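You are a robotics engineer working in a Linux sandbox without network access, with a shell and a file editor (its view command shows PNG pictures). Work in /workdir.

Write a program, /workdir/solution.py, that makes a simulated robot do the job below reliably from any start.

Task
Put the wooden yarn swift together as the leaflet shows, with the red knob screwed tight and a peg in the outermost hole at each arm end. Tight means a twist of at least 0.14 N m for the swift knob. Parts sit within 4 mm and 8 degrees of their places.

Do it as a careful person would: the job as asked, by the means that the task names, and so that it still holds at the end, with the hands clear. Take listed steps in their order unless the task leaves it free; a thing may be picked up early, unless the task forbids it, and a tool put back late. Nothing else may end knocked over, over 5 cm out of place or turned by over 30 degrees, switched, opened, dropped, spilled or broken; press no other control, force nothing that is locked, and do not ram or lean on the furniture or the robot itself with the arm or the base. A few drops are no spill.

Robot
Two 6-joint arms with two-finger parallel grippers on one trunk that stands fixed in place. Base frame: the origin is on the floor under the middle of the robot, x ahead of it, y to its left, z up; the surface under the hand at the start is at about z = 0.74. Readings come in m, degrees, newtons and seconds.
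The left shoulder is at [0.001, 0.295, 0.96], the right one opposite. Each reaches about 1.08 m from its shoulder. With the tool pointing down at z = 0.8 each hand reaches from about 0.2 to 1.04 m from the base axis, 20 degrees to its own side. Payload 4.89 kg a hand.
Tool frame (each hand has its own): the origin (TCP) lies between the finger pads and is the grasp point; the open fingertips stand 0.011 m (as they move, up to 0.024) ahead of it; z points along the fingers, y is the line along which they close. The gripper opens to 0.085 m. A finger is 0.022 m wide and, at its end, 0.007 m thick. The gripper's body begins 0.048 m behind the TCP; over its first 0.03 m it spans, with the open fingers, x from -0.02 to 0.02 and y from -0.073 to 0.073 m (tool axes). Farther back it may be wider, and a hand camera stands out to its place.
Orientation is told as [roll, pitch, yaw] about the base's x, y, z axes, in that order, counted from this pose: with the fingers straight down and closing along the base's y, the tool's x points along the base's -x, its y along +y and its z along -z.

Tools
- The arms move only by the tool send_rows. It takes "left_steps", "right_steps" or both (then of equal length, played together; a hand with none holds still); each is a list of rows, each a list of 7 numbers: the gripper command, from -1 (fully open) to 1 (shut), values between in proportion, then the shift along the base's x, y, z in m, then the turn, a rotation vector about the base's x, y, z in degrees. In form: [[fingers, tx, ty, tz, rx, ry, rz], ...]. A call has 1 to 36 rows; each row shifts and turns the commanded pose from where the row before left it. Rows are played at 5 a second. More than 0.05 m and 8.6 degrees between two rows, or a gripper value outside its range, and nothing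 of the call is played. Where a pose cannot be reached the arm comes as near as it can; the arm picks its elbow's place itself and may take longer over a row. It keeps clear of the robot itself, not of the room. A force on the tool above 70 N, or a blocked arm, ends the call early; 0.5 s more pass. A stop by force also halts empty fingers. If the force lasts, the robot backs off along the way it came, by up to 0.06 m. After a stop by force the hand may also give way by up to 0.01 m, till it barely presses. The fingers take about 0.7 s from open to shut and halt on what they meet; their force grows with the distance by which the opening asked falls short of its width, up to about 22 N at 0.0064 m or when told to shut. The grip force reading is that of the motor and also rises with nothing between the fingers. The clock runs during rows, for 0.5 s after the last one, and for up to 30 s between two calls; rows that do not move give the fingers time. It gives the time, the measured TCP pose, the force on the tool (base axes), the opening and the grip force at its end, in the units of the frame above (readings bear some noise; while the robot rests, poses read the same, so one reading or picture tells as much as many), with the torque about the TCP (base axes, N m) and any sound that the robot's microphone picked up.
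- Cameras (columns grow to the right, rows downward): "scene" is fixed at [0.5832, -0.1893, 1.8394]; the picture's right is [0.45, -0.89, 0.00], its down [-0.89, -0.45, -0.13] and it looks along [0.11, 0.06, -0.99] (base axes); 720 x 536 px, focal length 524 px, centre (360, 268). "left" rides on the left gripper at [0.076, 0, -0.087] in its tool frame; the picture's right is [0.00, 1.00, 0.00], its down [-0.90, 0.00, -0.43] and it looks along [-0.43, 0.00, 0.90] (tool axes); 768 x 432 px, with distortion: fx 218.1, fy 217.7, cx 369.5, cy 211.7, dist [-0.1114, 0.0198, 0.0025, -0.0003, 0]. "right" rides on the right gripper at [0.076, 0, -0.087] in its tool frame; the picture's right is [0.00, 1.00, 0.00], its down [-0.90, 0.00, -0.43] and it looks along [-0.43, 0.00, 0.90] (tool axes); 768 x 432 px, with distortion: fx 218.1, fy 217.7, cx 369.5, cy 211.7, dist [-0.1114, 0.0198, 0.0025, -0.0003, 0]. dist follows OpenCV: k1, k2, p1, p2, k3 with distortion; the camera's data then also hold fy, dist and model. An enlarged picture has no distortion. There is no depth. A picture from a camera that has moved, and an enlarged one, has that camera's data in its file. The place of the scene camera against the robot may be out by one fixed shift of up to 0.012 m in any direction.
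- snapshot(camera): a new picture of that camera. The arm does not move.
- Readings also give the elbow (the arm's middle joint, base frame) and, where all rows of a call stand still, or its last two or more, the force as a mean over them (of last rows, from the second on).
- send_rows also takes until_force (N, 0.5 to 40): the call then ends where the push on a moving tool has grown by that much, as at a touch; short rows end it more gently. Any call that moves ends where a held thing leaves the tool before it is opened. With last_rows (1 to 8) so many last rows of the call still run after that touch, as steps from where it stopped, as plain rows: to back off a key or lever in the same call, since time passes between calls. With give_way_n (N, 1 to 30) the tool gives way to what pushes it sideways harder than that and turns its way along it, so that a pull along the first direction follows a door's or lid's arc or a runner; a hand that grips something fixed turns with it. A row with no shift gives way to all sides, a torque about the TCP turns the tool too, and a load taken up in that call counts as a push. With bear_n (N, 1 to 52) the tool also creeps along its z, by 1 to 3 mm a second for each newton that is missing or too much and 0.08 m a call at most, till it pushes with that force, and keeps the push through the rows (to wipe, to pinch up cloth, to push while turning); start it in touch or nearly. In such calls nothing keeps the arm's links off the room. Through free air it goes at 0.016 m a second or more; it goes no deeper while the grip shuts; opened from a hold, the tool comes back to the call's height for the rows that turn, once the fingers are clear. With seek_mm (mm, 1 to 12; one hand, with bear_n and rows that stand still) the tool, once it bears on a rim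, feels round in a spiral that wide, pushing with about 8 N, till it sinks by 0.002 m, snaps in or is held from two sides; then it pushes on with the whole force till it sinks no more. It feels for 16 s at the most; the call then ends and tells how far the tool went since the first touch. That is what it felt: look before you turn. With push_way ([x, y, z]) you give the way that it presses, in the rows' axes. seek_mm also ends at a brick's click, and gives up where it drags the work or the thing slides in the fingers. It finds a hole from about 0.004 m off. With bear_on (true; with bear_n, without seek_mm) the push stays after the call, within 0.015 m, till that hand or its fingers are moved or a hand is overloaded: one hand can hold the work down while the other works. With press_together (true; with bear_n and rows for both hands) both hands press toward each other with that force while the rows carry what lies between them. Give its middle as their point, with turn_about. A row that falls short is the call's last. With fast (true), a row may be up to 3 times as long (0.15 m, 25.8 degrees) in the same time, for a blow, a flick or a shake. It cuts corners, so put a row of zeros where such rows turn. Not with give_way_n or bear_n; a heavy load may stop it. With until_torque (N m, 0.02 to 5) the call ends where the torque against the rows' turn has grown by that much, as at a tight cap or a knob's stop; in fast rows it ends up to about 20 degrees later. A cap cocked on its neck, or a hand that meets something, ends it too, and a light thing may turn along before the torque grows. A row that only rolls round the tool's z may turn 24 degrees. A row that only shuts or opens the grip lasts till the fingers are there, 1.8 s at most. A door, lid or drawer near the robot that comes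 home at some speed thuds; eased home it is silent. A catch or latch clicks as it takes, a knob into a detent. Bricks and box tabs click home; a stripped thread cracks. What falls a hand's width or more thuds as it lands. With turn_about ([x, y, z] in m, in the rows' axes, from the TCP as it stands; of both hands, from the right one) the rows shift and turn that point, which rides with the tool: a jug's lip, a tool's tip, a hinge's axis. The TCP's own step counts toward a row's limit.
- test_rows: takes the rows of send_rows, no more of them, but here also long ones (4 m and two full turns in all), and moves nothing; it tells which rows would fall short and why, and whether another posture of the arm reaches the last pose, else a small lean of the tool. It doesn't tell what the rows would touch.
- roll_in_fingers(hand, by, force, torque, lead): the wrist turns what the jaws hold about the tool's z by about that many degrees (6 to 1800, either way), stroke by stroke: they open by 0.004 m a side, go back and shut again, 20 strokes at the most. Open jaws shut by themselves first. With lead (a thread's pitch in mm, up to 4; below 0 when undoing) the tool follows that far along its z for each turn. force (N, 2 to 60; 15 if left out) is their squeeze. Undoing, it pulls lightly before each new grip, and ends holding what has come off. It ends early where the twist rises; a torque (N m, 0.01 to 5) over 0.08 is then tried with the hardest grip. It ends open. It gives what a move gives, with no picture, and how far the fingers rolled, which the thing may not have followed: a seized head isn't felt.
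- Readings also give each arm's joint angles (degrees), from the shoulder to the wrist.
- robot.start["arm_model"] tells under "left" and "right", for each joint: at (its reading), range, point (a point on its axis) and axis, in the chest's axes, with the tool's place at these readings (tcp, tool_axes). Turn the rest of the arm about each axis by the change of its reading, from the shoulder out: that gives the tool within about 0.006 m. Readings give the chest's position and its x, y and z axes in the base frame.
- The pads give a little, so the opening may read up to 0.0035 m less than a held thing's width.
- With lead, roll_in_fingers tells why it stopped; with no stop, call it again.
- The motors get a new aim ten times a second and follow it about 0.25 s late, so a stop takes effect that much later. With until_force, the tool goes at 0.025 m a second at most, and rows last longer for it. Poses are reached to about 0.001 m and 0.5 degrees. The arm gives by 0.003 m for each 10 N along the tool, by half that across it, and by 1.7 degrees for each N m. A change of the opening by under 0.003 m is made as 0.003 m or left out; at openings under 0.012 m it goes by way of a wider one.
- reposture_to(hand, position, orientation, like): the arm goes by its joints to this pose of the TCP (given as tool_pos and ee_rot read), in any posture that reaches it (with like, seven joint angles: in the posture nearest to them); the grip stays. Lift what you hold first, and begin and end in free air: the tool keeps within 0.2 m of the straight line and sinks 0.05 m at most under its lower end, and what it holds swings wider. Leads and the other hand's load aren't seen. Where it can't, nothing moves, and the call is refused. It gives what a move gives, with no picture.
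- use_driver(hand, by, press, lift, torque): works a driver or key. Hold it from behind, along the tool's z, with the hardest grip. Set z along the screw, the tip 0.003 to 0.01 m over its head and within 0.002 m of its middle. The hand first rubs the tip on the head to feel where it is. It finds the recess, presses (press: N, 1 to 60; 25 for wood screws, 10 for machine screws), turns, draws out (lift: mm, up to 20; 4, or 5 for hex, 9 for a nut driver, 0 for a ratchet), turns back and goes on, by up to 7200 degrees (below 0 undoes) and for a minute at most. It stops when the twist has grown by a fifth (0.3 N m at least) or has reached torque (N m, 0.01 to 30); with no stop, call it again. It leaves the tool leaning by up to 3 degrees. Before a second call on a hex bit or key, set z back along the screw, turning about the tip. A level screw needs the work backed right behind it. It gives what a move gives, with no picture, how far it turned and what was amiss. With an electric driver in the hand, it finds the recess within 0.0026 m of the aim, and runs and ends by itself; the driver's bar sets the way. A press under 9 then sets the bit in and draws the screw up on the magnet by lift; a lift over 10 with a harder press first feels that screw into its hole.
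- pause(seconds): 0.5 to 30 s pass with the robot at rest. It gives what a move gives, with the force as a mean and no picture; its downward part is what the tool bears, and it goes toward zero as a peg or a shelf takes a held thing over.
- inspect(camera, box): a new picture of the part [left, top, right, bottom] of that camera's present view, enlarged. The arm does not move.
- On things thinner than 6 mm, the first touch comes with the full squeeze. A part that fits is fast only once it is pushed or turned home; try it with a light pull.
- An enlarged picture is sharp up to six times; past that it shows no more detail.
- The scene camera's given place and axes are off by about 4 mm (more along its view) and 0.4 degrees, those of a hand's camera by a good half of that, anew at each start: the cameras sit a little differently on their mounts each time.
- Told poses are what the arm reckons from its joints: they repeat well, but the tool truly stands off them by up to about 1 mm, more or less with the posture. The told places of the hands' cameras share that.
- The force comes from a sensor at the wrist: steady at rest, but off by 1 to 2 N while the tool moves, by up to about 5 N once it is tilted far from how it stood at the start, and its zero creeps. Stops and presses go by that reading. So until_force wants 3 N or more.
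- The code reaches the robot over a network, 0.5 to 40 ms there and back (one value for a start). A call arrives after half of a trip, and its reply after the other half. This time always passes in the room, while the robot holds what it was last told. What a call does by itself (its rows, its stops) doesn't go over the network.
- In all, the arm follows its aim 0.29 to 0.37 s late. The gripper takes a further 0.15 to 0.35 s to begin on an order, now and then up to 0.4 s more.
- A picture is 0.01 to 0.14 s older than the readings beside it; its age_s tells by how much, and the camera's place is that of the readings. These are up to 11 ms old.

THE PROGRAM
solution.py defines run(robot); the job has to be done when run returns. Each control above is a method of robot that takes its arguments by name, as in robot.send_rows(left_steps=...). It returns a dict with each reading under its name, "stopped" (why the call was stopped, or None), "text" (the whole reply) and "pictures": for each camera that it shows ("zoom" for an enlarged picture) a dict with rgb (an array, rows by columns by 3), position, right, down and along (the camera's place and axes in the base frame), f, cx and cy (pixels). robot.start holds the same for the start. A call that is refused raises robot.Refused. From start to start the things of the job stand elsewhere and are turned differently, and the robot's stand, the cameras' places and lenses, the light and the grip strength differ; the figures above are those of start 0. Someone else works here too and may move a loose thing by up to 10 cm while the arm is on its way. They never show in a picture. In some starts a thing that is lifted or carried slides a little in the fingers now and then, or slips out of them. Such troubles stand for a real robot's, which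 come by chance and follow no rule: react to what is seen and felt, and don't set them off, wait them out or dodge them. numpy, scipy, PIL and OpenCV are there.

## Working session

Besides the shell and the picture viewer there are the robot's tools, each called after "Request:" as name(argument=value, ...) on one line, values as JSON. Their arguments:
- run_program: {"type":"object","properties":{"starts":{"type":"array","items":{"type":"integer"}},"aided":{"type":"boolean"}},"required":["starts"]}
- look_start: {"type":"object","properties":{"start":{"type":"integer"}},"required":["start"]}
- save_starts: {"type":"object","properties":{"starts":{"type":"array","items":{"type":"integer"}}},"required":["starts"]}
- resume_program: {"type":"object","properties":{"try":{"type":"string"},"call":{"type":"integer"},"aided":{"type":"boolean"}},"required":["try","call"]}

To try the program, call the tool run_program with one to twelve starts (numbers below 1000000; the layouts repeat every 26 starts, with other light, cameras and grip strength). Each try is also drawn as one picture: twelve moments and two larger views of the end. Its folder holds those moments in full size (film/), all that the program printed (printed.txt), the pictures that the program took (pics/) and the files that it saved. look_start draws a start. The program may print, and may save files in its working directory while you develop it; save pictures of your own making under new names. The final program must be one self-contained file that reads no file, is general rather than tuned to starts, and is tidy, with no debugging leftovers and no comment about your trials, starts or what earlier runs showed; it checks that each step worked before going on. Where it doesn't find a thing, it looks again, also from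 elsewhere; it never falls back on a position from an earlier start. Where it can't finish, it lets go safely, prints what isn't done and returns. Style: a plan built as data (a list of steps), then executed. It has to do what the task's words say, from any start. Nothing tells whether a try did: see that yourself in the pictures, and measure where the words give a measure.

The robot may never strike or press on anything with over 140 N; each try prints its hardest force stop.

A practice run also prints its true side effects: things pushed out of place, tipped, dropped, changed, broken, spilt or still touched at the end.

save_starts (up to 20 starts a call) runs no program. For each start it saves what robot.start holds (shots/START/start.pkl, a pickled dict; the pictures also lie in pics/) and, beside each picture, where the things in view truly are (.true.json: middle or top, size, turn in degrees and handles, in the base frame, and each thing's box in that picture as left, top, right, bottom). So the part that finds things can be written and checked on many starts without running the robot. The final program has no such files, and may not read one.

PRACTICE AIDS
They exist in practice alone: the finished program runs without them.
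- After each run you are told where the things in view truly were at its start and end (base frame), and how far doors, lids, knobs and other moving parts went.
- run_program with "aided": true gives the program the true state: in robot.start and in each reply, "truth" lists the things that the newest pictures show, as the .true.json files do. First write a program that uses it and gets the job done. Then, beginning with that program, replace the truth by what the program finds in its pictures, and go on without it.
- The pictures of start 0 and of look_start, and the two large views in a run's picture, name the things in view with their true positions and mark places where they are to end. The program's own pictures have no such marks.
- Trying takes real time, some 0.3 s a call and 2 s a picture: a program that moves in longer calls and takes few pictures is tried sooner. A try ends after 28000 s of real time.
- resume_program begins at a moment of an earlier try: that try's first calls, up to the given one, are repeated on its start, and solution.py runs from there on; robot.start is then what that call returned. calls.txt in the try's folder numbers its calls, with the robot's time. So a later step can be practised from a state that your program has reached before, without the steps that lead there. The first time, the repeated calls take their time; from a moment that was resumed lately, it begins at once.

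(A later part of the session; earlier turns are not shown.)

View /workdir/scratch/a.png

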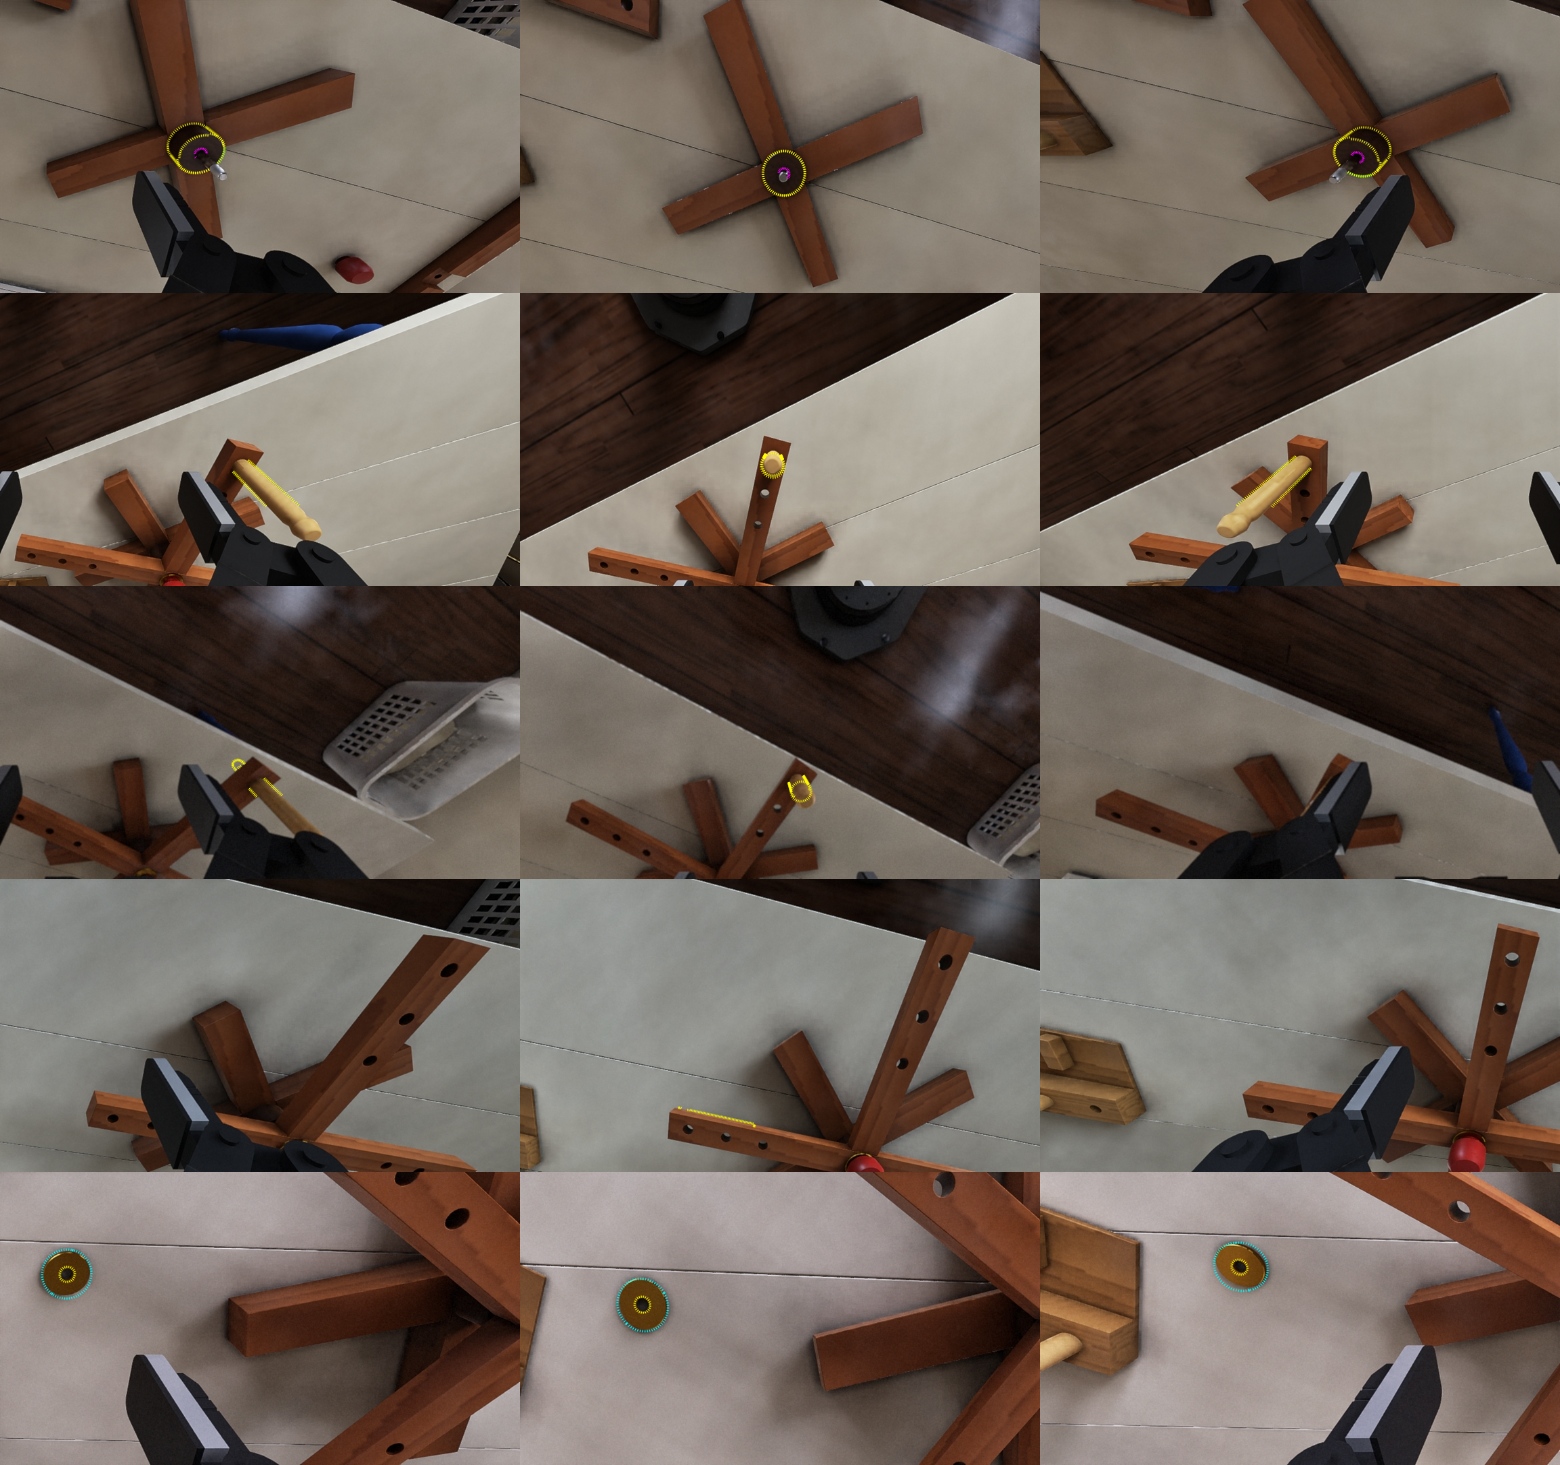

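```bash
cd /workdir && wc -l src/* && cat src/cc_fallen.py
```

```text
   111 src/a_geometry.py
   327 src/b_shapes.py
   270 src/c_vision.py
   111 src/cc_fallen.py
    86 src/d_map.py
   180 src/e_hand.py
   327 src/f_bench.py
   269 src/g_looking.py
   664 src/h_steps.py
    47 src/i_plan.py
  2392 total


# ---------------------------------------------------------------- things that have fallen

def tinted(view, shape, others):
    """A copy of a close-up that shows what looks like a thing's stuff. Where other things are, that counts for less."""
    pixels = np.moveaxis(np.mgrid[:view.size[1]:4, :view.size[0]:4][::-1], 0, -1) + 1.5
    rays = np.insert((pixels - view.centre) / view.focal, 2, 1, axis=-1).reshape(-1, 3) @ view.pose[:3, :3].T
    ground = view.eye + rays * (TABLE - view.eye[2]) / rays[:, 2:]
    bare, alone = view.shows(ground, others), view.shows(ground, [other for other in others if other[0] is shape])
    weight = 0.4 * alone + 0.6 * bare
    colours = hues(view.sample(pixels, 1.5)).reshape(-1, 3)
    tint = likeness(shape, against_table(colours, colours[bare] if bare.any() else colours)) * weight
    other = copy.copy(view)
    other.rgb = cv2.resize(np.dstack([tint.reshape(pixels.shape[:2])] * 3).astype(np.float32), tuple(view.size))
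    other.smoothed = {}
    return other


def tint_steps(inner, outer, edges):
    return (inner - outer)[..., 0] * ~np.isin(edges.groups, ("hole", "sockets"))


def colour_steps(inner, outer, edges):
    return contrast(inner, outer, np.full_like(edges.kinds, ANY))


def swarm(views, shape, guess, reach, measure, widest):
    """Match a thing's outline to some pictures with ever narrower swarms of poses, shifted and turned every way."""
    random, sights = np.random.default_rng(0), outlines(views, shape, guess, 80)
    free = np.array([1, 1, 1, 1, 1, not shape.round])
    levers = np.sqrt(np.sum(shape.size ** 2) - shape.size ** 2) / 2
    steps = random.uniform(-1, 1, (3000, 6)) * ([reach] * 3 + [25] * 3) * free
    for width in np.geomspace(widest, widest / 4.7, 10):
        scores = np.zeros(len(steps))
        for view, edges, normals, pixel in sights:
            points = (edges.points - shape.middle) @ turn(-steps[:, 3:]) + shape.middle + steps[:, None, :3]
            inner, outer = either_side(view, apply(guess, points), normals, width / pixel)
            scores += measure(inner, outer, edges) @ group_weights(edges)
        best = steps[np.argsort(-scores)[:40]]
        scatter = 0.6 * width * free * [1, 1, 1, *np.degrees(1 / levers)]
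        steps = np.repeat(best, 15, 0) + random.normal(size=(600, 6)) * scatter
    pose = shape.posed(apply(guess, shape.middle + best[0, :3]), guess[:3, :3] @ turn(best[0, 3:]))
    return Fit(pose, scores.max(), {})


def attitudes(shape, yaw):
    """Rough ways in which a fallen thing may lie."""
    if not shape.round:
        return [turn(UP * yaw) @ turn((roll, 0, 0)) for roll in range(0, 360, 90)]
    tilts = {PEG: (0, 90), WASHER: (0, 45, 90), SPACER: (0, 45, 90), KNOB: (0, 45, 90, 135, 180)}[shape]
    return [turn(UP * way) @ turn((0, tilt, 0)) for tilt in tilts for way in range(0, 360, 45 if tilt % 180 else 360)]


def trued(shape, pose, others):
    """A fitted pose made level if it is nearly so, and set on the table or on the top that it nearly touches."""
    axis, tilt = pose[:3, 2], slant(pose)
    if shape in (SPACER, WASHER) and tilt > 90:
        axis, tilt = -axis, 180 - tilt
    if tilt < 3:
        rotation = turn(UP * yaw_of(pose))
    else:
        rotation = turn(UP * bearing(axis)) @ turn((0, tilt, 0)) if shape.round else pose[:3, :3]
    pose = shape.posed(apply(pose, shape.middle), rotation)
    floors = [TABLE] + [place[2, 3] + other.height for other, place in others]
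    gap = min((apply(pose, shape.hull())[:, 2].min() - floor for floor in floors), key=abs)
    return raised(pose, -gap) if abs(gap) < 2 * MM else pose


def can_rest(shape, pose, others):
    """Whether a thing in some pose touches the table or another thing, without lying inside either."""
    hull, core = apply(pose, shape.hull()), apply(pose, shape.middle + (0.35 * shape.size[0], 0, 0))
    gap = min([hull[:, 2].min() - TABLE] + [other.distance(place, hull).min() for other, place in others])
    return -6 * MM < gap < 12 * MM and all(other.distance(place, core) > 0 for other, place in others)


def densest(tints, shape, guess, reach):
    """The point near a guess where tinted pictures agree best that a small thing's stuff is."""
    steps = np.arange(-reach, reach, 5 * MM)
    points = np.array(list(itertools.product(steps + guess[0], steps + guess[1], TABLE + np.arange(2, 80, 6) * MM)))
    votes = [view.sample(view.project(points), shape.size[0] / 4 / view.pixel_size(guess))[:, 0] * view.shows(points)
             for view in tints]
    return points[np.argmax(np.sum(np.sqrt(votes), 0))]


def locate_fallen(views, shape, guess, reach, others):
    """Find a thing that may lie any way round, and on other things, in close-ups from several sides."""
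    def polished(pose):
        for play in (4 * MM, 2 * MM):
            pose, score, marks = refine(views, shape, pose, (5, 5, 5, 15, 15, 0 if shape.round else 5), play, others)
        shown = np.mean([len(view.edges(shape, pose, others)[1]) / len(shape.outline(pose, view.eye).points)
                         for view in views])
        return Fit(pose, score * ramp(shown, 0.15, 0.5) * can_rest(shape, pose, others), marks)

    def merit(fit):
        return fit.score + 0.04 * (slant(fit.pose) < 20)

    tints = [tinted(view, shape, others) for view in views]
    middle = np.array([*apply(guess, shape.middle)[:2], TABLE + 30 * MM])
    if shape.round:
        middle, reach = densest(tints, shape, middle, reach), shape.size.max() / 2
    starts = []
    for pictures, *how in [(tints, tint_steps, 7 * MM)] + [(views, colour_steps, 3 * MM)] * (shape is WASHER):
        rough = [swarm(pictures, shape, shape.posed(middle, attitude), min(reach, 40 * MM), *how)
                 for attitude in attitudes(shape, yaw_of(guess))]
        starts += [fit for fit in rough[:1] + sorted(rough[1:], key=lambda fit: -fit.score)[:5] if fit.score > 0.1]
    best = max((polished(start.pose) for start in starts), key=merit, default=Fit(guess, 0.0, {}))
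    middle, rotation = apply(best.pose, shape.middle), best.pose[:3, :3]
    rolled = [np.eye(3)] if shape.round else [rotation @ turn((roll, 0, 0)) for roll in (90, 180, 270)]
    best = max([best] + [polished(shape.posed(middle, other)) for other in rolled], key=merit)
    return best._replace(pose=trued(shape, best.pose, others))
```

```bash
cd /workdir && diff -u backups/src_061/cc_fallen.py src/cc_fallen.py; cat scratch/t48.py; cat build.sh; cat scratch/x_83.py
```

```text
--- backups/src_061/cc_fallen.py	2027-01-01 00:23:27.395364714 +0000
+++ src/cc_fallen.py	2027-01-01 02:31:47.576556709 +0000
@@ -6,27 +6,37 @@
     """A copy of a close-up that shows what looks like a thing's stuff. Where other things are, that counts for less."""
     pixels = np.moveaxis(np.mgrid[:view.size[1]:4, :view.size[0]:4][::-1], 0, -1) + 1.5
     rays = np.insert((pixels - view.centre) / view.focal, 2, 1, axis=-1).reshape(-1, 3) @ view.pose[:3, :3].T
-    bare = view.shows(view.eye + rays * (TABLE - view.eye[2]) / rays[:, 2:], others)
+    ground = view.eye + rays * (TABLE - view.eye[2]) / rays[:, 2:]
+    bare, alone = view.shows(ground, others), view.shows(ground, [other for other in others if other[0] is shape])
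+    weight = 0.4 * alone + 0.6 * bare
     colours = hues(view.sample(pixels, 1.5)).reshape(-1, 3)
-    tint = likeness(shape, against_table(colours, colours[bare] if bare.any() else colours)) * (0.4 + 0.6 * bare)
+    tint = likeness(shape, against_table(colours, colours[bare] if bare.any() else colours)) * weight
     other = copy.copy(view)
     other.rgb = cv2.resize(np.dstack([tint.reshape(pixels.shape[:2])] * 3).astype(np.float32), tuple(view.size))
     other.smoothed = {}
     return other
 
 
-def swarm(views, shape, guess, reach):
-    """Match a thing's outline to tinted pictures with ever narrower swarms of poses, shifted and turned every way."""
+def tint_steps(inner, outer, edges):
+    return (inner - outer)[..., 0] * ~np.isin(edges.groups, ("hole", "sockets"))
+
+
+def colour_steps(inner, outer, edges):
+    return contrast(inner, outer, np.full_like(edges.kinds, ANY))
+
+
+def swarm(views, shape, guess, reach, measure, widest):
+    """Match a thing's outline to some pictures with ever narrower swarms of poses, shifted and turned every way."""
     random, sights = np.random.default_rng(0), outlines(views, shape, guess, 80)
     free = np.array([1, 1, 1, 1, 1, not shape.round])
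     levers = np.sqrt(np.sum(shape.size ** 2) - shape.size ** 2) / 2
     steps = random.uniform(-1, 1, (3000, 6)) * ([reach] * 3 + [25] * 3) * free
-    for width in np.geomspace(7, 1.5, 10) * MM:
+    for width in np.geomspace(widest, widest / 4.7, 10):
         scores = np.zeros(len(steps))
         for view, edges, normals, pixel in sights:
             points = (edges.points - shape.middle) @ turn(-steps[:, 3:]) + shape.middle + steps[:, None, :3]
             inner, outer = either_side(view, apply(guess, points), normals, width / pixel)
-            scores += (inner - outer)[..., 0] @ (group_weights(edges) * ~np.isin(edges.groups, ("hole", "sockets")))
+            scores += measure(inner, outer, edges) @ group_weights(edges)
         best = steps[np.argsort(-scores)[:40]]
         scatter = 0.6 * width * free * [1, 1, 1, *np.degrees(1 / levers)]
         steps = np.repeat(best, 15, 0) + random.normal(size=(600, 6)) * scatter
@@ -38,7 +48,7 @@
     """Rough ways in which a fallen thing may lie."""
     if not shape.round:
         return [turn(UP * yaw) @ turn((roll, 0, 0)) for roll in range(0, 360, 90)]
-    tilts = {PEG: (0, 90), WASHER: (0, 50), SPACER: (0, 45, 90), KNOB: (0, 45, 90, 135, 180)}[shape]
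+    tilts = {PEG: (0, 90), WASHER: (0, 45, 90), SPACER: (0, 45, 90), KNOB: (0, 45, 90, 135, 180)}[shape]
     return [turn(UP * way) @ turn((0, tilt, 0)) for tilt in tilts for way in range(0, 360, 45 if tilt % 180 else 360)]
 
 
@@ -57,6 +67,13 @@
     return raised(pose, -gap) if abs(gap) < 2 * MM else pose
 
 
+def can_rest(shape, pose, others):
+    """Whether a thing in some pose touches the table or another thing, without lying inside either."""
+    hull, core = apply(pose, shape.hull()), apply(pose, shape.middle + (0.35 * shape.size[0], 0, 0))
+    gap = min([hull[:, 2].min() - TABLE] + [other.distance(place, hull).min() for other, place in others])
+    return -6 * MM < gap < 12 * MM and all(other.distance(place, core) > 0 for other, place in others)
+
+
 def densest(tints, shape, guess, reach):
     """The point near a guess where tinted pictures agree best that a small thing's stuff is."""
     steps = np.arange(-reach, reach, 5 * MM)
@@ -71,12 +88,9 @@
     def polished(pose):
         for play in (4 * MM, 2 * MM):
             pose, score, marks = refine(views, shape, pose, (5, 5, 5, 15, 15, 0 if shape.round else 5), play, others)
-        core = apply(pose, shape.middle + (0.35 * shape.size[0], 0, 0))
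-        sunk = apply(pose, shape.hull())[:, 2].min() < TABLE - 6 * MM
-        buried = any(other.distance(place, core) == 0 for other, place in others)
         shown = np.mean([len(view.edges(shape, pose, others)[1]) / len(shape.outline(pose, view.eye).points)
                          for view in views])
-        return Fit(pose, 0.0 if sunk or buried else score * ramp(shown, 0.15, 0.5), marks)
+        return Fit(pose, score * ramp(shown, 0.15, 0.5) * can_rest(shape, pose, others), marks)
 
     def merit(fit):
         return fit.score + 0.04 * (slant(fit.pose) < 20)
@@ -85,9 +99,11 @@
     middle = np.array([*apply(guess, shape.middle)[:2], TABLE + 30 * MM])
     if shape.round:
         middle, reach = densest(tints, shape, middle, reach), shape.size.max() / 2
-    rough = [swarm(tints, shape, shape.posed(middle, attitude), min(reach, 40 * MM))
-             for attitude in attitudes(shape, yaw_of(guess))]
-    starts = [fit for fit in rough[:1] + sorted(rough[1:], key=lambda fit: -fit.score)[:5] if fit.score > 0.1]
+    starts = []
+    for pictures, *how in [(tints, tint_steps, 7 * MM)] + [(views, colour_steps, 3 * MM)] * (shape is WASHER):
+        rough = [swarm(pictures, shape, shape.posed(middle, attitude), min(reach, 40 * MM), *how)
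+                 for attitude in attitudes(shape, yaw_of(guess))]
+        starts += [fit for fit in rough[:1] + sorted(rough[1:], key=lambda fit: -fit.score)[:5] if fit.score > 0.1]
     best = max((polished(start.pose) for start in starts), key=merit, default=Fit(guess, 0.0, {}))
     middle, rotation = apply(best.pose, shape.middle), best.pose[:3, :3]
     rolled = [np.eye(3)] if shape.round else [rotation @ turn((roll, 0, 0)) for roll in (90, 180, 270)]
exec(open('/workdir/scratch/sk.py').read())
def ps(f,sh): return f"{apply(f[0],sh.middle)*1000} tilt {slant(f[0]):.0f}/{bearing(f[0][:3,2]):.0f} {f[1]:.2f}" if f[0] is not None else 'none'
old=dict(globals()); exec(open('/workdir/backups/src_061/cc_fallen.py').read(),old)
ims=[]
for a in sys.argv[1:]:
    run,n=a.split(':'); r=next(r for r in seeks(run) if r['n']==int(n)); vs,sh,ot=load(r)
    f0=old['locate_fallen'](vs,sh,r['guess'],r['reach'],ot); f=locate_fallen(vs,sh,r['guess'],r['reach'],ot)
    print(a,'rec',ps(r['fit'],sh),'| 061',ps(f0,sh),'| new',ps(f,sh),[o for o,_ in r['others']].count(r['shape']),flush=True)
    ims+=[cv2.resize(draw(v,[(sh,r['fit'][0])],ot),(520,293)) for v in vs]
sheet(ims,3,'/workdir/scratch/a.png')
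#!/bin/bash
# usage: build.sh [final | dev [run_dir step [extra.py]]]
cd /workdir; cat src/*.py > solution.py
if [ "$1" != final ]; then cat scratch/hook.py >> solution.py
 [ -n "$2" ] && [ "$2" != - ] && echo "RESUME = ('/workdir/runs/$2', $3)" >> solution.py
 [ -n "$4" ] && cat $4 >> solution.py
fi
mkdir -p /tmp/b; cd /tmp/b; python /workdir/solution.py
def before(w, k):
    if k > 11: return 'stop'
    for h in w.hands: h.aim, h.opening = h.pose, h.width
    wa = next(t for t in w.bench.things if t.shape is WASHER and not t.seated)
    wa.pose = w.bench.one(RACK).pose @ RACK_WASHERS[0]; wa.racked = False; wa.doubted = True
    w.recover()
```

```bash
cd /workdir && cat src/a_geometry.py src/b_shapes.py
```

```text
"""Put the wooden yarn swift together as its leaflet shows.

The hand cameras find every part by fitting its outline to the picture. A plan (a list of
steps) then builds the swift on a spot that both arms reach. Each step looks, grips, measures
how the part sits in the fingers, feels it into its seat and checks the result.

Lengths are in metres and angles in degrees. A pose is a 4 x 4 matrix in the base frame.
"""
import copy
import itertools
from collections import namedtuple

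import cv2
import numpy as np
from scipy.spatial.transform import Rotation

MM = 0.001
UP = np.array([0.0, 0.0, 1.0])
TABLE = 0.74


class Trouble(Exception):
    """A step went wrong in a way that another try may mend."""


class Stuck(Exception):
    """The job cannot be carried further."""


# ---------------------------------------------------------------- poses

def pose_of(position=(0, 0, 0), rotation=None):
    pose = np.eye(4)
    pose[:3, 3] = position
    if rotation is not None:
        pose[:3, :3] = rotation
    return pose


def turn(vector):
    """The rotation matrix of a rotation vector."""
    return Rotation.from_rotvec(np.asarray(vector, float), degrees=True).as_matrix()


def turn_between(start, end):
    """The rotation vector that takes one rotation matrix to another."""
    return Rotation.from_matrix(end @ start.T).as_rotvec(degrees=True)


def level(x, y, z, yaw=0.0):
    return pose_of((x, y, z), turn(UP * yaw))


def nudge(pose, step):
    """The pose after a shift and a turn (six numbers) in its own axes."""
    return pose @ pose_of(step[:3], turn(step[3:6]))


def shifted(pose, shift):
    return pose_of(shift) @ pose


def raised(pose, height):
    return shifted(pose, UP * height)


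def inverse(pose):
    return np.linalg.inv(pose)


def apply(pose, points):
    return np.asarray(points, float) @ pose[:3, :3].T + pose[:3, 3]


def unit(vectors):
    return vectors / (np.linalg.norm(vectors, axis=-1, keepdims=True) + 1e-12)


def ramp(values, zero, one):
    return np.clip((values - zero) / (one - zero), 0, 1)


def bearing(vector):
    return np.degrees(np.arctan2(vector[1], vector[0]))


def along(yaw):
    return np.array([np.cos(np.radians(yaw)), np.sin(np.radians(yaw)), 0.0])


def yaw_of(pose):
    return bearing(pose[:3, 0]) if abs(pose[2, 0]) < 0.7 else bearing(pose[:3, 1]) - 90


def wrap(angle, period=360.0):
    return (angle + period / 2) % period - period / 2


def slant(pose):
    """How far the z axis of a pose stands off the vertical."""
    return np.degrees(np.arccos(np.clip(pose[2, 2], -1, 1)))


def quarters_of(pose):
    """By how many quarter turns a pose is rolled about its x axis."""
    return round(np.degrees(np.arctan2(pose[2, 1], pose[2, 2])) / 90)


def apart(a, b):
    """The level distance between two poses."""
    return np.linalg.norm(a[:2, 3] - b[:2, 3])


# ---------------------------------------------------------------- shapes

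# How the colour (log brightness, log red/green, log green/blue) changes on crossing an edge
# outward. ANY takes a change of whatever kind.
ANY, RED, YELLOW, HOLE, PAPER = range(5)
CHANGE = np.array([[0, 0, 0], [0, -2, 0], [0, 0, -1.5], [0.3, 1.4, 0], [-0.8, 1.5, 2]], np.float32)

Edges = namedtuple("Edges", "points tangents outward kinds groups")


def edges_of(points, tangents, outward, kinds, group):
    count = len(points)
    return Edges(points, np.broadcast_to(tangents, (count, 3)), np.broadcast_to(outward, (count, 3)),
                 np.broadcast_to(kinds, count), np.full(count, group, "U8"))


def join(parts):
    return Edges(*(np.concatenate(column) for column in zip(*parts)))


def choose(edges, keep):
    return Edges(*(column[keep] for column in edges))


def line_edge(a, b, outward, kind, group, spacing=4 * MM):
    a, b = np.asarray(a, float), np.asarray(b, float)
    count = max(2, int(np.linalg.norm(b - a) / spacing))
    shares = (np.arange(count) + 0.5) / count
    return edges_of(a + np.outer(shares, b - a), unit(b - a), outward, kind, group)


def ring(radius):
    """Outward and tangent directions round a level circle."""
    angles = np.linspace(0, 2 * np.pi, int(np.clip(radius / MM * 4, 24, 64)), endpoint=False)
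    outward = np.stack([np.cos(angles), np.sin(angles), 0 * angles], 1)
    return outward, np.cross(UP, outward)


def crossing(starts, rays, low, high):
    """The stretch of each ray that lies between the bounds on all the given axes."""
    rays = np.where(np.abs(rays) < 1e-9, 1e-9, rays)
    first, second = (low - starts) / rays, (high - starts) / rays
    return np.minimum(first, second).max(-1), np.maximum(first, second).min(-1)


class Piece:
    """Part of a shape. It may show edges, block the sight and take up room."""

    def outline(self, eye):
        return []

    def hides(self, points, eye):
        return np.zeros(len(points), bool)

    def distance(self, points):
        return np.full(points.shape[:-1], np.inf)


class Block(Piece):
    """A box between two corners."""

    def __init__(self, low, high):
        self.low, self.high = np.array(low) * MM, np.array(high) * MM

    def hides(self, points, eye):
        enter, leave = crossing(points, eye - points, self.low + 0.2 * MM, self.high - 0.2 * MM)
        return np.maximum(enter, 0) < np.minimum(leave, 1)

    def distance(self, points):
        return np.linalg.norm(np.maximum(0, np.maximum(self.low - points, points - self.high)), axis=-1)


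class Prism(Piece):
    """A profile in the x-z plane (counter-clockwise, a group name for each side), drawn along y."""

    def __init__(self, profile, groups, width, kind):
        self.profile, self.groups = np.array(profile, float) * MM, groups
        self.half, self.kind = width * MM / 2, kind

    def outline(self, eye):
        corners = np.insert(self.profile, 1, 0, axis=1)
        runs = np.roll(corners, -1, 0) - corners
        normals = unit(np.cross(runs, [0, 1, 0])) * -1
        facing = np.einsum("ij,ij->i", normals, eye - corners) > 0
        found = []
        for i, (corner, run, group) in enumerate(zip(corners, runs, self.groups)):
            for side in (np.array([0, 1, 0]), np.array([0, -1, 0])):
                start, side_seen = corner + side * self.half, eye @ side > self.half
                if facing[i] or side_seen:
                    kind = ANY if facing[i] and side_seen else self.kind
                    outward = side if facing[i] else normals[i]
                    found.append(line_edge(start, start + run, outward, kind, group))
            convex = runs[i] @ normals[i - 1] < 0
            both = facing[i] and facing[i - 1]
            if both or (convex and (facing[i] or facing[i - 1])):
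                names = {group, self.groups[i - 1]}
                name = "end" if "notch" not in names else "lip" if corner[2] == corners[:, 2].max() else "notch"
                kind = self.kind if name == "end" and not both else ANY
                across = np.array([0, self.half, 0])
                outward = normals[i - 1] if facing[i] else normals[i]
                found.append(line_edge(corner - across, corner + across, outward, kind, name, 2.5 * MM))
        return found


class Lathe(Piece):
    """A turned body on a vertical axis; the profile lists (radius, height) from the bottom up."""

    def __init__(self, profile, kind, group="body", at=(0, 0, 0), creases=()):
        self.profile, self.at = np.array(profile, float) * MM, np.array(at, float) * MM
        self.kind, self.group, self.creases = kind, group, creases

    def hides(self, points, eye):
        starts, rays = points - self.at, eye - points
        a = np.sum(rays[:, :2] ** 2, 1) + 1e-12
        b = np.sum(starts[:, :2] * rays[:, :2], 1)
        hidden = np.zeros(len(points), bool)
        for (r0, z0), (r1, z1) in zip(self.profile, self.profile[1:]):
            if z1 > z0:
                spread = b * b - a * (np.sum(starts[:, :2] ** 2, 1) - (min(r0, r1) - 0.2 * MM) ** 2)
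                root = np.sqrt(np.maximum(spread, 0))
                enter, leave = crossing(starts[:, 2:], rays[:, 2:], z0 + 0.1 * MM, z1 - 0.1 * MM)
                enter, leave = np.maximum(enter, (-b - root) / a), np.minimum(leave, (-b + root) / a)
                hidden |= (spread > 0) & (np.maximum(enter, 0) < np.minimum(leave, 1))
        return hidden

    def distance(self, points):
        local, (radii, heights) = points - self.at, self.profile.T
        beside = np.linalg.norm(local[..., :2], axis=-1) - radii.max()
        beyond = np.maximum(heights[0] - local[..., 2], local[..., 2] - heights[-1])
        return np.hypot(np.maximum(beside, 0), np.maximum(beyond, 0))

    def outline(self, eye):
        eye = eye - self.at
        profile = np.vstack([[0, self.profile[0, 1]], self.profile, [0, self.profile[-1, 1]]])
        runs = np.diff(profile, axis=0)
        normals = unit(np.stack([runs[:, 1], -runs[:, 0]], 1))
        found = []
        for i, (radius, height) in enumerate(self.profile):
            outward, tangents = ring(radius)
            points = outward * radius + UP * height
            faces = [outward * n[0] + UP * n[1] for n in normals[i:i + 2]]
            below, above = (np.sum(face * (eye - points), 1) > 0 for face in faces)
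            rim = (below != above) & (runs[i + 1] @ normals[i] < 0)
            crease = below & above & (i in self.creases)
            edges = edges_of(points + self.at, tangents, faces[0] + faces[1],
                             np.where(rim, self.kind, ANY), self.group)
            found.append(choose(edges, rim | crease))
        for (r0, z0), (r1, z1), (nr, nz) in zip(profile, profile[1:], normals):
            cosine = (r0 - nz * (eye[2] - z0) / nr) / np.hypot(*eye[:2]) if z1 - z0 > 2 * MM else 1
            if abs(cosine) < 1:
                for sign in (1, -1):
                    side = along(bearing(eye) + sign * np.degrees(np.arccos(cosine)))
                    found.append(line_edge(self.at + side * r0 + UP * z0, self.at + side * r1 + UP * z1,
                                           side, self.kind, self.group, 1.5 * MM))
        return found


class Hole(Piece):
    """The round mouth of a hole in a face that looks up."""

    def __init__(self, at, diameter, group="hole", kind=HOLE):
        self.at, self.radius = np.array(at, float) * MM, diameter * MM / 2
        self.group, self.kind = group, kind

    def outline(self, eye):
        outward, tangents = ring(self.radius)
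        edges = edges_of(self.at + outward * self.radius, tangents, outward, self.kind, self.group)
        return [edges] if eye[2] > self.at[2] else []


class Sheet(Piece):
    """A sheet of paper that leans back on a stand."""

    def __init__(self, corners):
        self.corners = np.array(corners, float) * MM

    def outline(self, eye):
        middle = self.corners.mean(0)
        return [line_edge(a, b, unit((a + b) / 2 - middle), PAPER, "body", 8 * MM)
                for a, b in zip(self.corners[:3], self.corners[1:])]

    def distance(self, points):
        top, bottom = self.corners[:2]
        front = unit(np.cross(bottom - top, [0, 1, 0])) * -1
        gaps = [(points - bottom) @ front, -points[..., 0], np.abs(points[..., 1]) - top[1], points[..., 2] - top[2]]
        return np.maximum(np.max(gaps, 0), 0)


class Shape:
    """A rigid thing: its pieces, and the size of the upright box round it (x, y, height)."""

    def __init__(self, size, *pieces, round_=False):
        self.size, self.pieces, self.round = np.array(size, float) * MM, pieces, round_
        self.height = self.size[2]
        self.middle = UP * self.height / 2

    def hides(self, pose, points, eye):
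        back = inverse(pose)
        points, eye = apply(back, points), apply(back, eye)
        return np.any([piece.hides(points, eye) for piece in self.pieces], 0)

    def outline(self, pose, eye):
        """The edges seen from the eye, in the thing's own axes."""
        near = apply(inverse(pose), eye)
        edges = join([edge for piece in self.pieces for edge in piece.outline(near)])
        return choose(edges, ~self.hides(pose, apply(pose, edges.points), eye))

    def distance(self, pose, points):
        points = apply(inverse(pose), points)
        return np.min([piece.distance(points) for piece in self.pieces], 0)

    def hull(self):
        """Points along the edges of the box round the thing, or round its rims."""
        if self.round:
            rim = ring(self.size[0] / 2)[0][::4] * self.size[0] / 2
        else:
            xs, half = np.linspace(-0.5, 0.5, int(self.size[0] / 0.01)) * self.size[0], self.size[1] / 2
            rim = np.array([(x, y, 0) for x in xs for y in (-half, half)])
        return np.vstack([rim + UP * z for z in np.linspace(0, self.height, 2 + int(self.height / 0.025))])

    def width_in(self, hold):
        """How far apart the fingers are when the thing has some pose in the tool's axes."""
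        return self.size[np.argmax(np.abs(hold[1, :3]))]

    def posed(self, middle, rotation):
        """The pose that has the thing's middle at a point."""
        return pose_of(middle, rotation) @ pose_of(-self.middle)


class Member(Piece):
    """A whole shape as a piece of a bigger one."""

    def __init__(self, shape, pose):
        self.shape, self.pose = shape, pose

    def outline(self, eye):
        edges, rotation = self.shape.outline(self.pose, eye), self.pose[:3, :3]
        return [Edges(apply(self.pose, edges.points), edges.tangents @ rotation.T, edges.outward @ rotation.T,
                      np.where(edges.kinds == HOLE, HOLE, ANY), edges.groups)]

    def hides(self, points, eye):
        return self.shape.hides(self.pose, points, eye)


def group(base, members):
    """Several (shape, pose) pairs as one shape that has its origin at the base pose."""
    return Shape((0, 0, 0), *(Member(shape, inverse(base) @ pose) for shape, pose in members))


def bar(length, width, height, notch, notch_up, *extras):
    """A bar along x with a half-lap notch in its middle."""
    end, gap, half = length / 2, notch / 2, height / 2
    if notch_up:
        profile = [(-end, 0), (end, 0), (end, height), (gap, height), (gap, half), (-gap, half),
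                   (-gap, height), (-end, height)]
        groups = ["side", "end", "side", "notch", "notch", "notch", "side", "end"]
    else:
        profile = [(-end, 0), (-gap, 0), (-gap, half), (gap, half), (gap, 0), (end, 0),
                   (end, height), (-end, height)]
        groups = ["side", "notch", "notch", "notch", "side", "end", "side", "end"]
    web = (0, half) if notch_up else (half, height)
    return Shape((length, width, height), Prism(profile, groups, width, RED),
                 Block((-end, -width / 2, 0), (-gap, width / 2, height)),
                 Block((gap, -width / 2, 0), (end, width / 2, height)),
                 Block((-gap - 1, -width / 2, web[0]), (gap + 1, width / 2, web[1])), *extras)


def sockets():
    return [Hole((side * x, 0, 18), 10.7, "sockets") for side in (1, -1) for x in (110, 150, 190)]


# The kit, in millimetres. Each thing has its origin in the middle of its underside.
PIN = Shape((8, 8, 83.3), Lathe([(4, 12), (4, 81.5), (3, 83.3)], ANY, "pin", creases=(2,)), round_=True)
PIN_FOOT = bar(300, 35.75, 24, 36.9, True, *PIN.pieces)
CROSS_FOOT = bar(300, 35.75, 24, 36.9, False, Hole((0, 0, 24), 9.4))
LOWER_ARM = bar(419.7, 29.8, 18, 30.8, True, Hole((0, 0, 9), 9.1), *sockets())
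UPPER_ARM = bar(419.7, 29.8, 18, 30.8, False, Hole((0, 0, 18), 9.1), *sockets())
SPACER = Shape((41.6, 41.6, 22), Lathe([(20.5, 0), (20.8, 0.3), (20.8, 21.7), (20.5, 22)], RED, creases=(3,)),
               Hole((0, 0, 22), 9), round_=True)
WASHER = Shape((32, 32, 3), Lathe([(15.7, 0), (16, 0.3), (16, 2.7), (15.7, 3)], YELLOW),
               Hole((0, 0, 3), 9, kind=ANY), round_=True)
KNOB = Shape((34, 34, 26), Lathe([(10.6, 0), (10.6, 7), (17, 7), (17, 21), (13, 26)], RED, creases=(4,)),
             round_=True)
PEG = Shape((16, 16, 102), Lathe([(3.9, 0), (4.8, 2.3), (4.8, 16), (8, 16), (8, 86), (6.7, 90), (8.3, 96),
                                  (5.8, 102)], ANY), round_=True)
RACK = Shape((104, 200, 22),
             Prism([(-52, 0), (52, 0), (52, 22), (12, 22), (12, 4), (-52, 4)],
                   ["side", "end", "side", "notch", "side", "end"], 200, YELLOW),
             Block((-52, -100, 0), (52, 100, 4)), Block((12, -100, 0), (52, 100, 22)),
             *(Block((-50.5, y - 7, 0), (-8.5, y + 7, 14)) for y in (40, -40)))
RACK_PEGS = [level(32 * MM, y * MM, 6 * MM) for y in (75, 25, -25, -75)]
RACK_WASHERS = [level(-29.5 * MM, y * MM, 14 * MM) for y in (40, -40)]
LEAFLET = Shape((148, 420, 265), Sheet([(148, 210, 265), (0, 210, 8), (0, -210, 8), (148, -210, 265)]))

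PITCH = 1.25 * MM

# How the bars are turned against the pin foot, in the order in which they go on.
YAWS = {PIN_FOOT: 0, CROSS_FOOT: 90, LOWER_ARM: 45, UPPER_ARM: 135}


def reach_of_fingers(opening):
    """How far the fingertips stand ahead of the TCP."""
    return np.interp(opening / MM, [15, 30, 45, 60, 85], [23.6, 22.7, 20.9, 18.0, 10.0]) * MM


def gripper_shape(opening):
    """The gripper as it blocks its own camera's sight, in the tool's axes."""
    inner, tip = opening / MM / 2 - 0.5, reach_of_fingers(opening) / MM + 1
    blocks = [Block((-40, -40, -140), (40, 40, -70)), Block((-21, -40, -75), (21, 40, -46))]
    for side in (1, -1):
        for half, outer, front in ((12.5, inner + 14, tip), (18, 80, tip - 36)):
            near, far = sorted((side * inner, side * outer))
            blocks.append(Block((-half, near, -90), (half, far, front)))
    return Shape((0, 0, 0), *blocks)


def gripper_hull(opening):
    """Balls (x, y, z and radius in the tool's axes) that cover fingers, body, camera and wrist."""
    inner, tip = opening / MM / 2, reach_of_fingers(opening) / MM
    balls = [(x, side * (inner + share * thick), tip - back, 0)
             for back, half, thick in ((0, 11, 7), (10, 11, 8), (22, 11, 10), (34, 13, 14), (46, 19, 25), (58, 19, 35))
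             for x in np.linspace(-half, half, 5) for share in (0, 0.5, 1) for side in (1, -1)]
    balls += [(x, y, z, 8) for x in (-12, 0, 12) for y in np.linspace(-65, 65, 11) for z in (-56, -70)]
    balls += [(0, 0, -115, 45), (0, 0, -150, 45), (0, 0, -190, 48), (0, 0, -242, 65), (80, 0, -98, 33)]
    return np.array(balls) * MM
```

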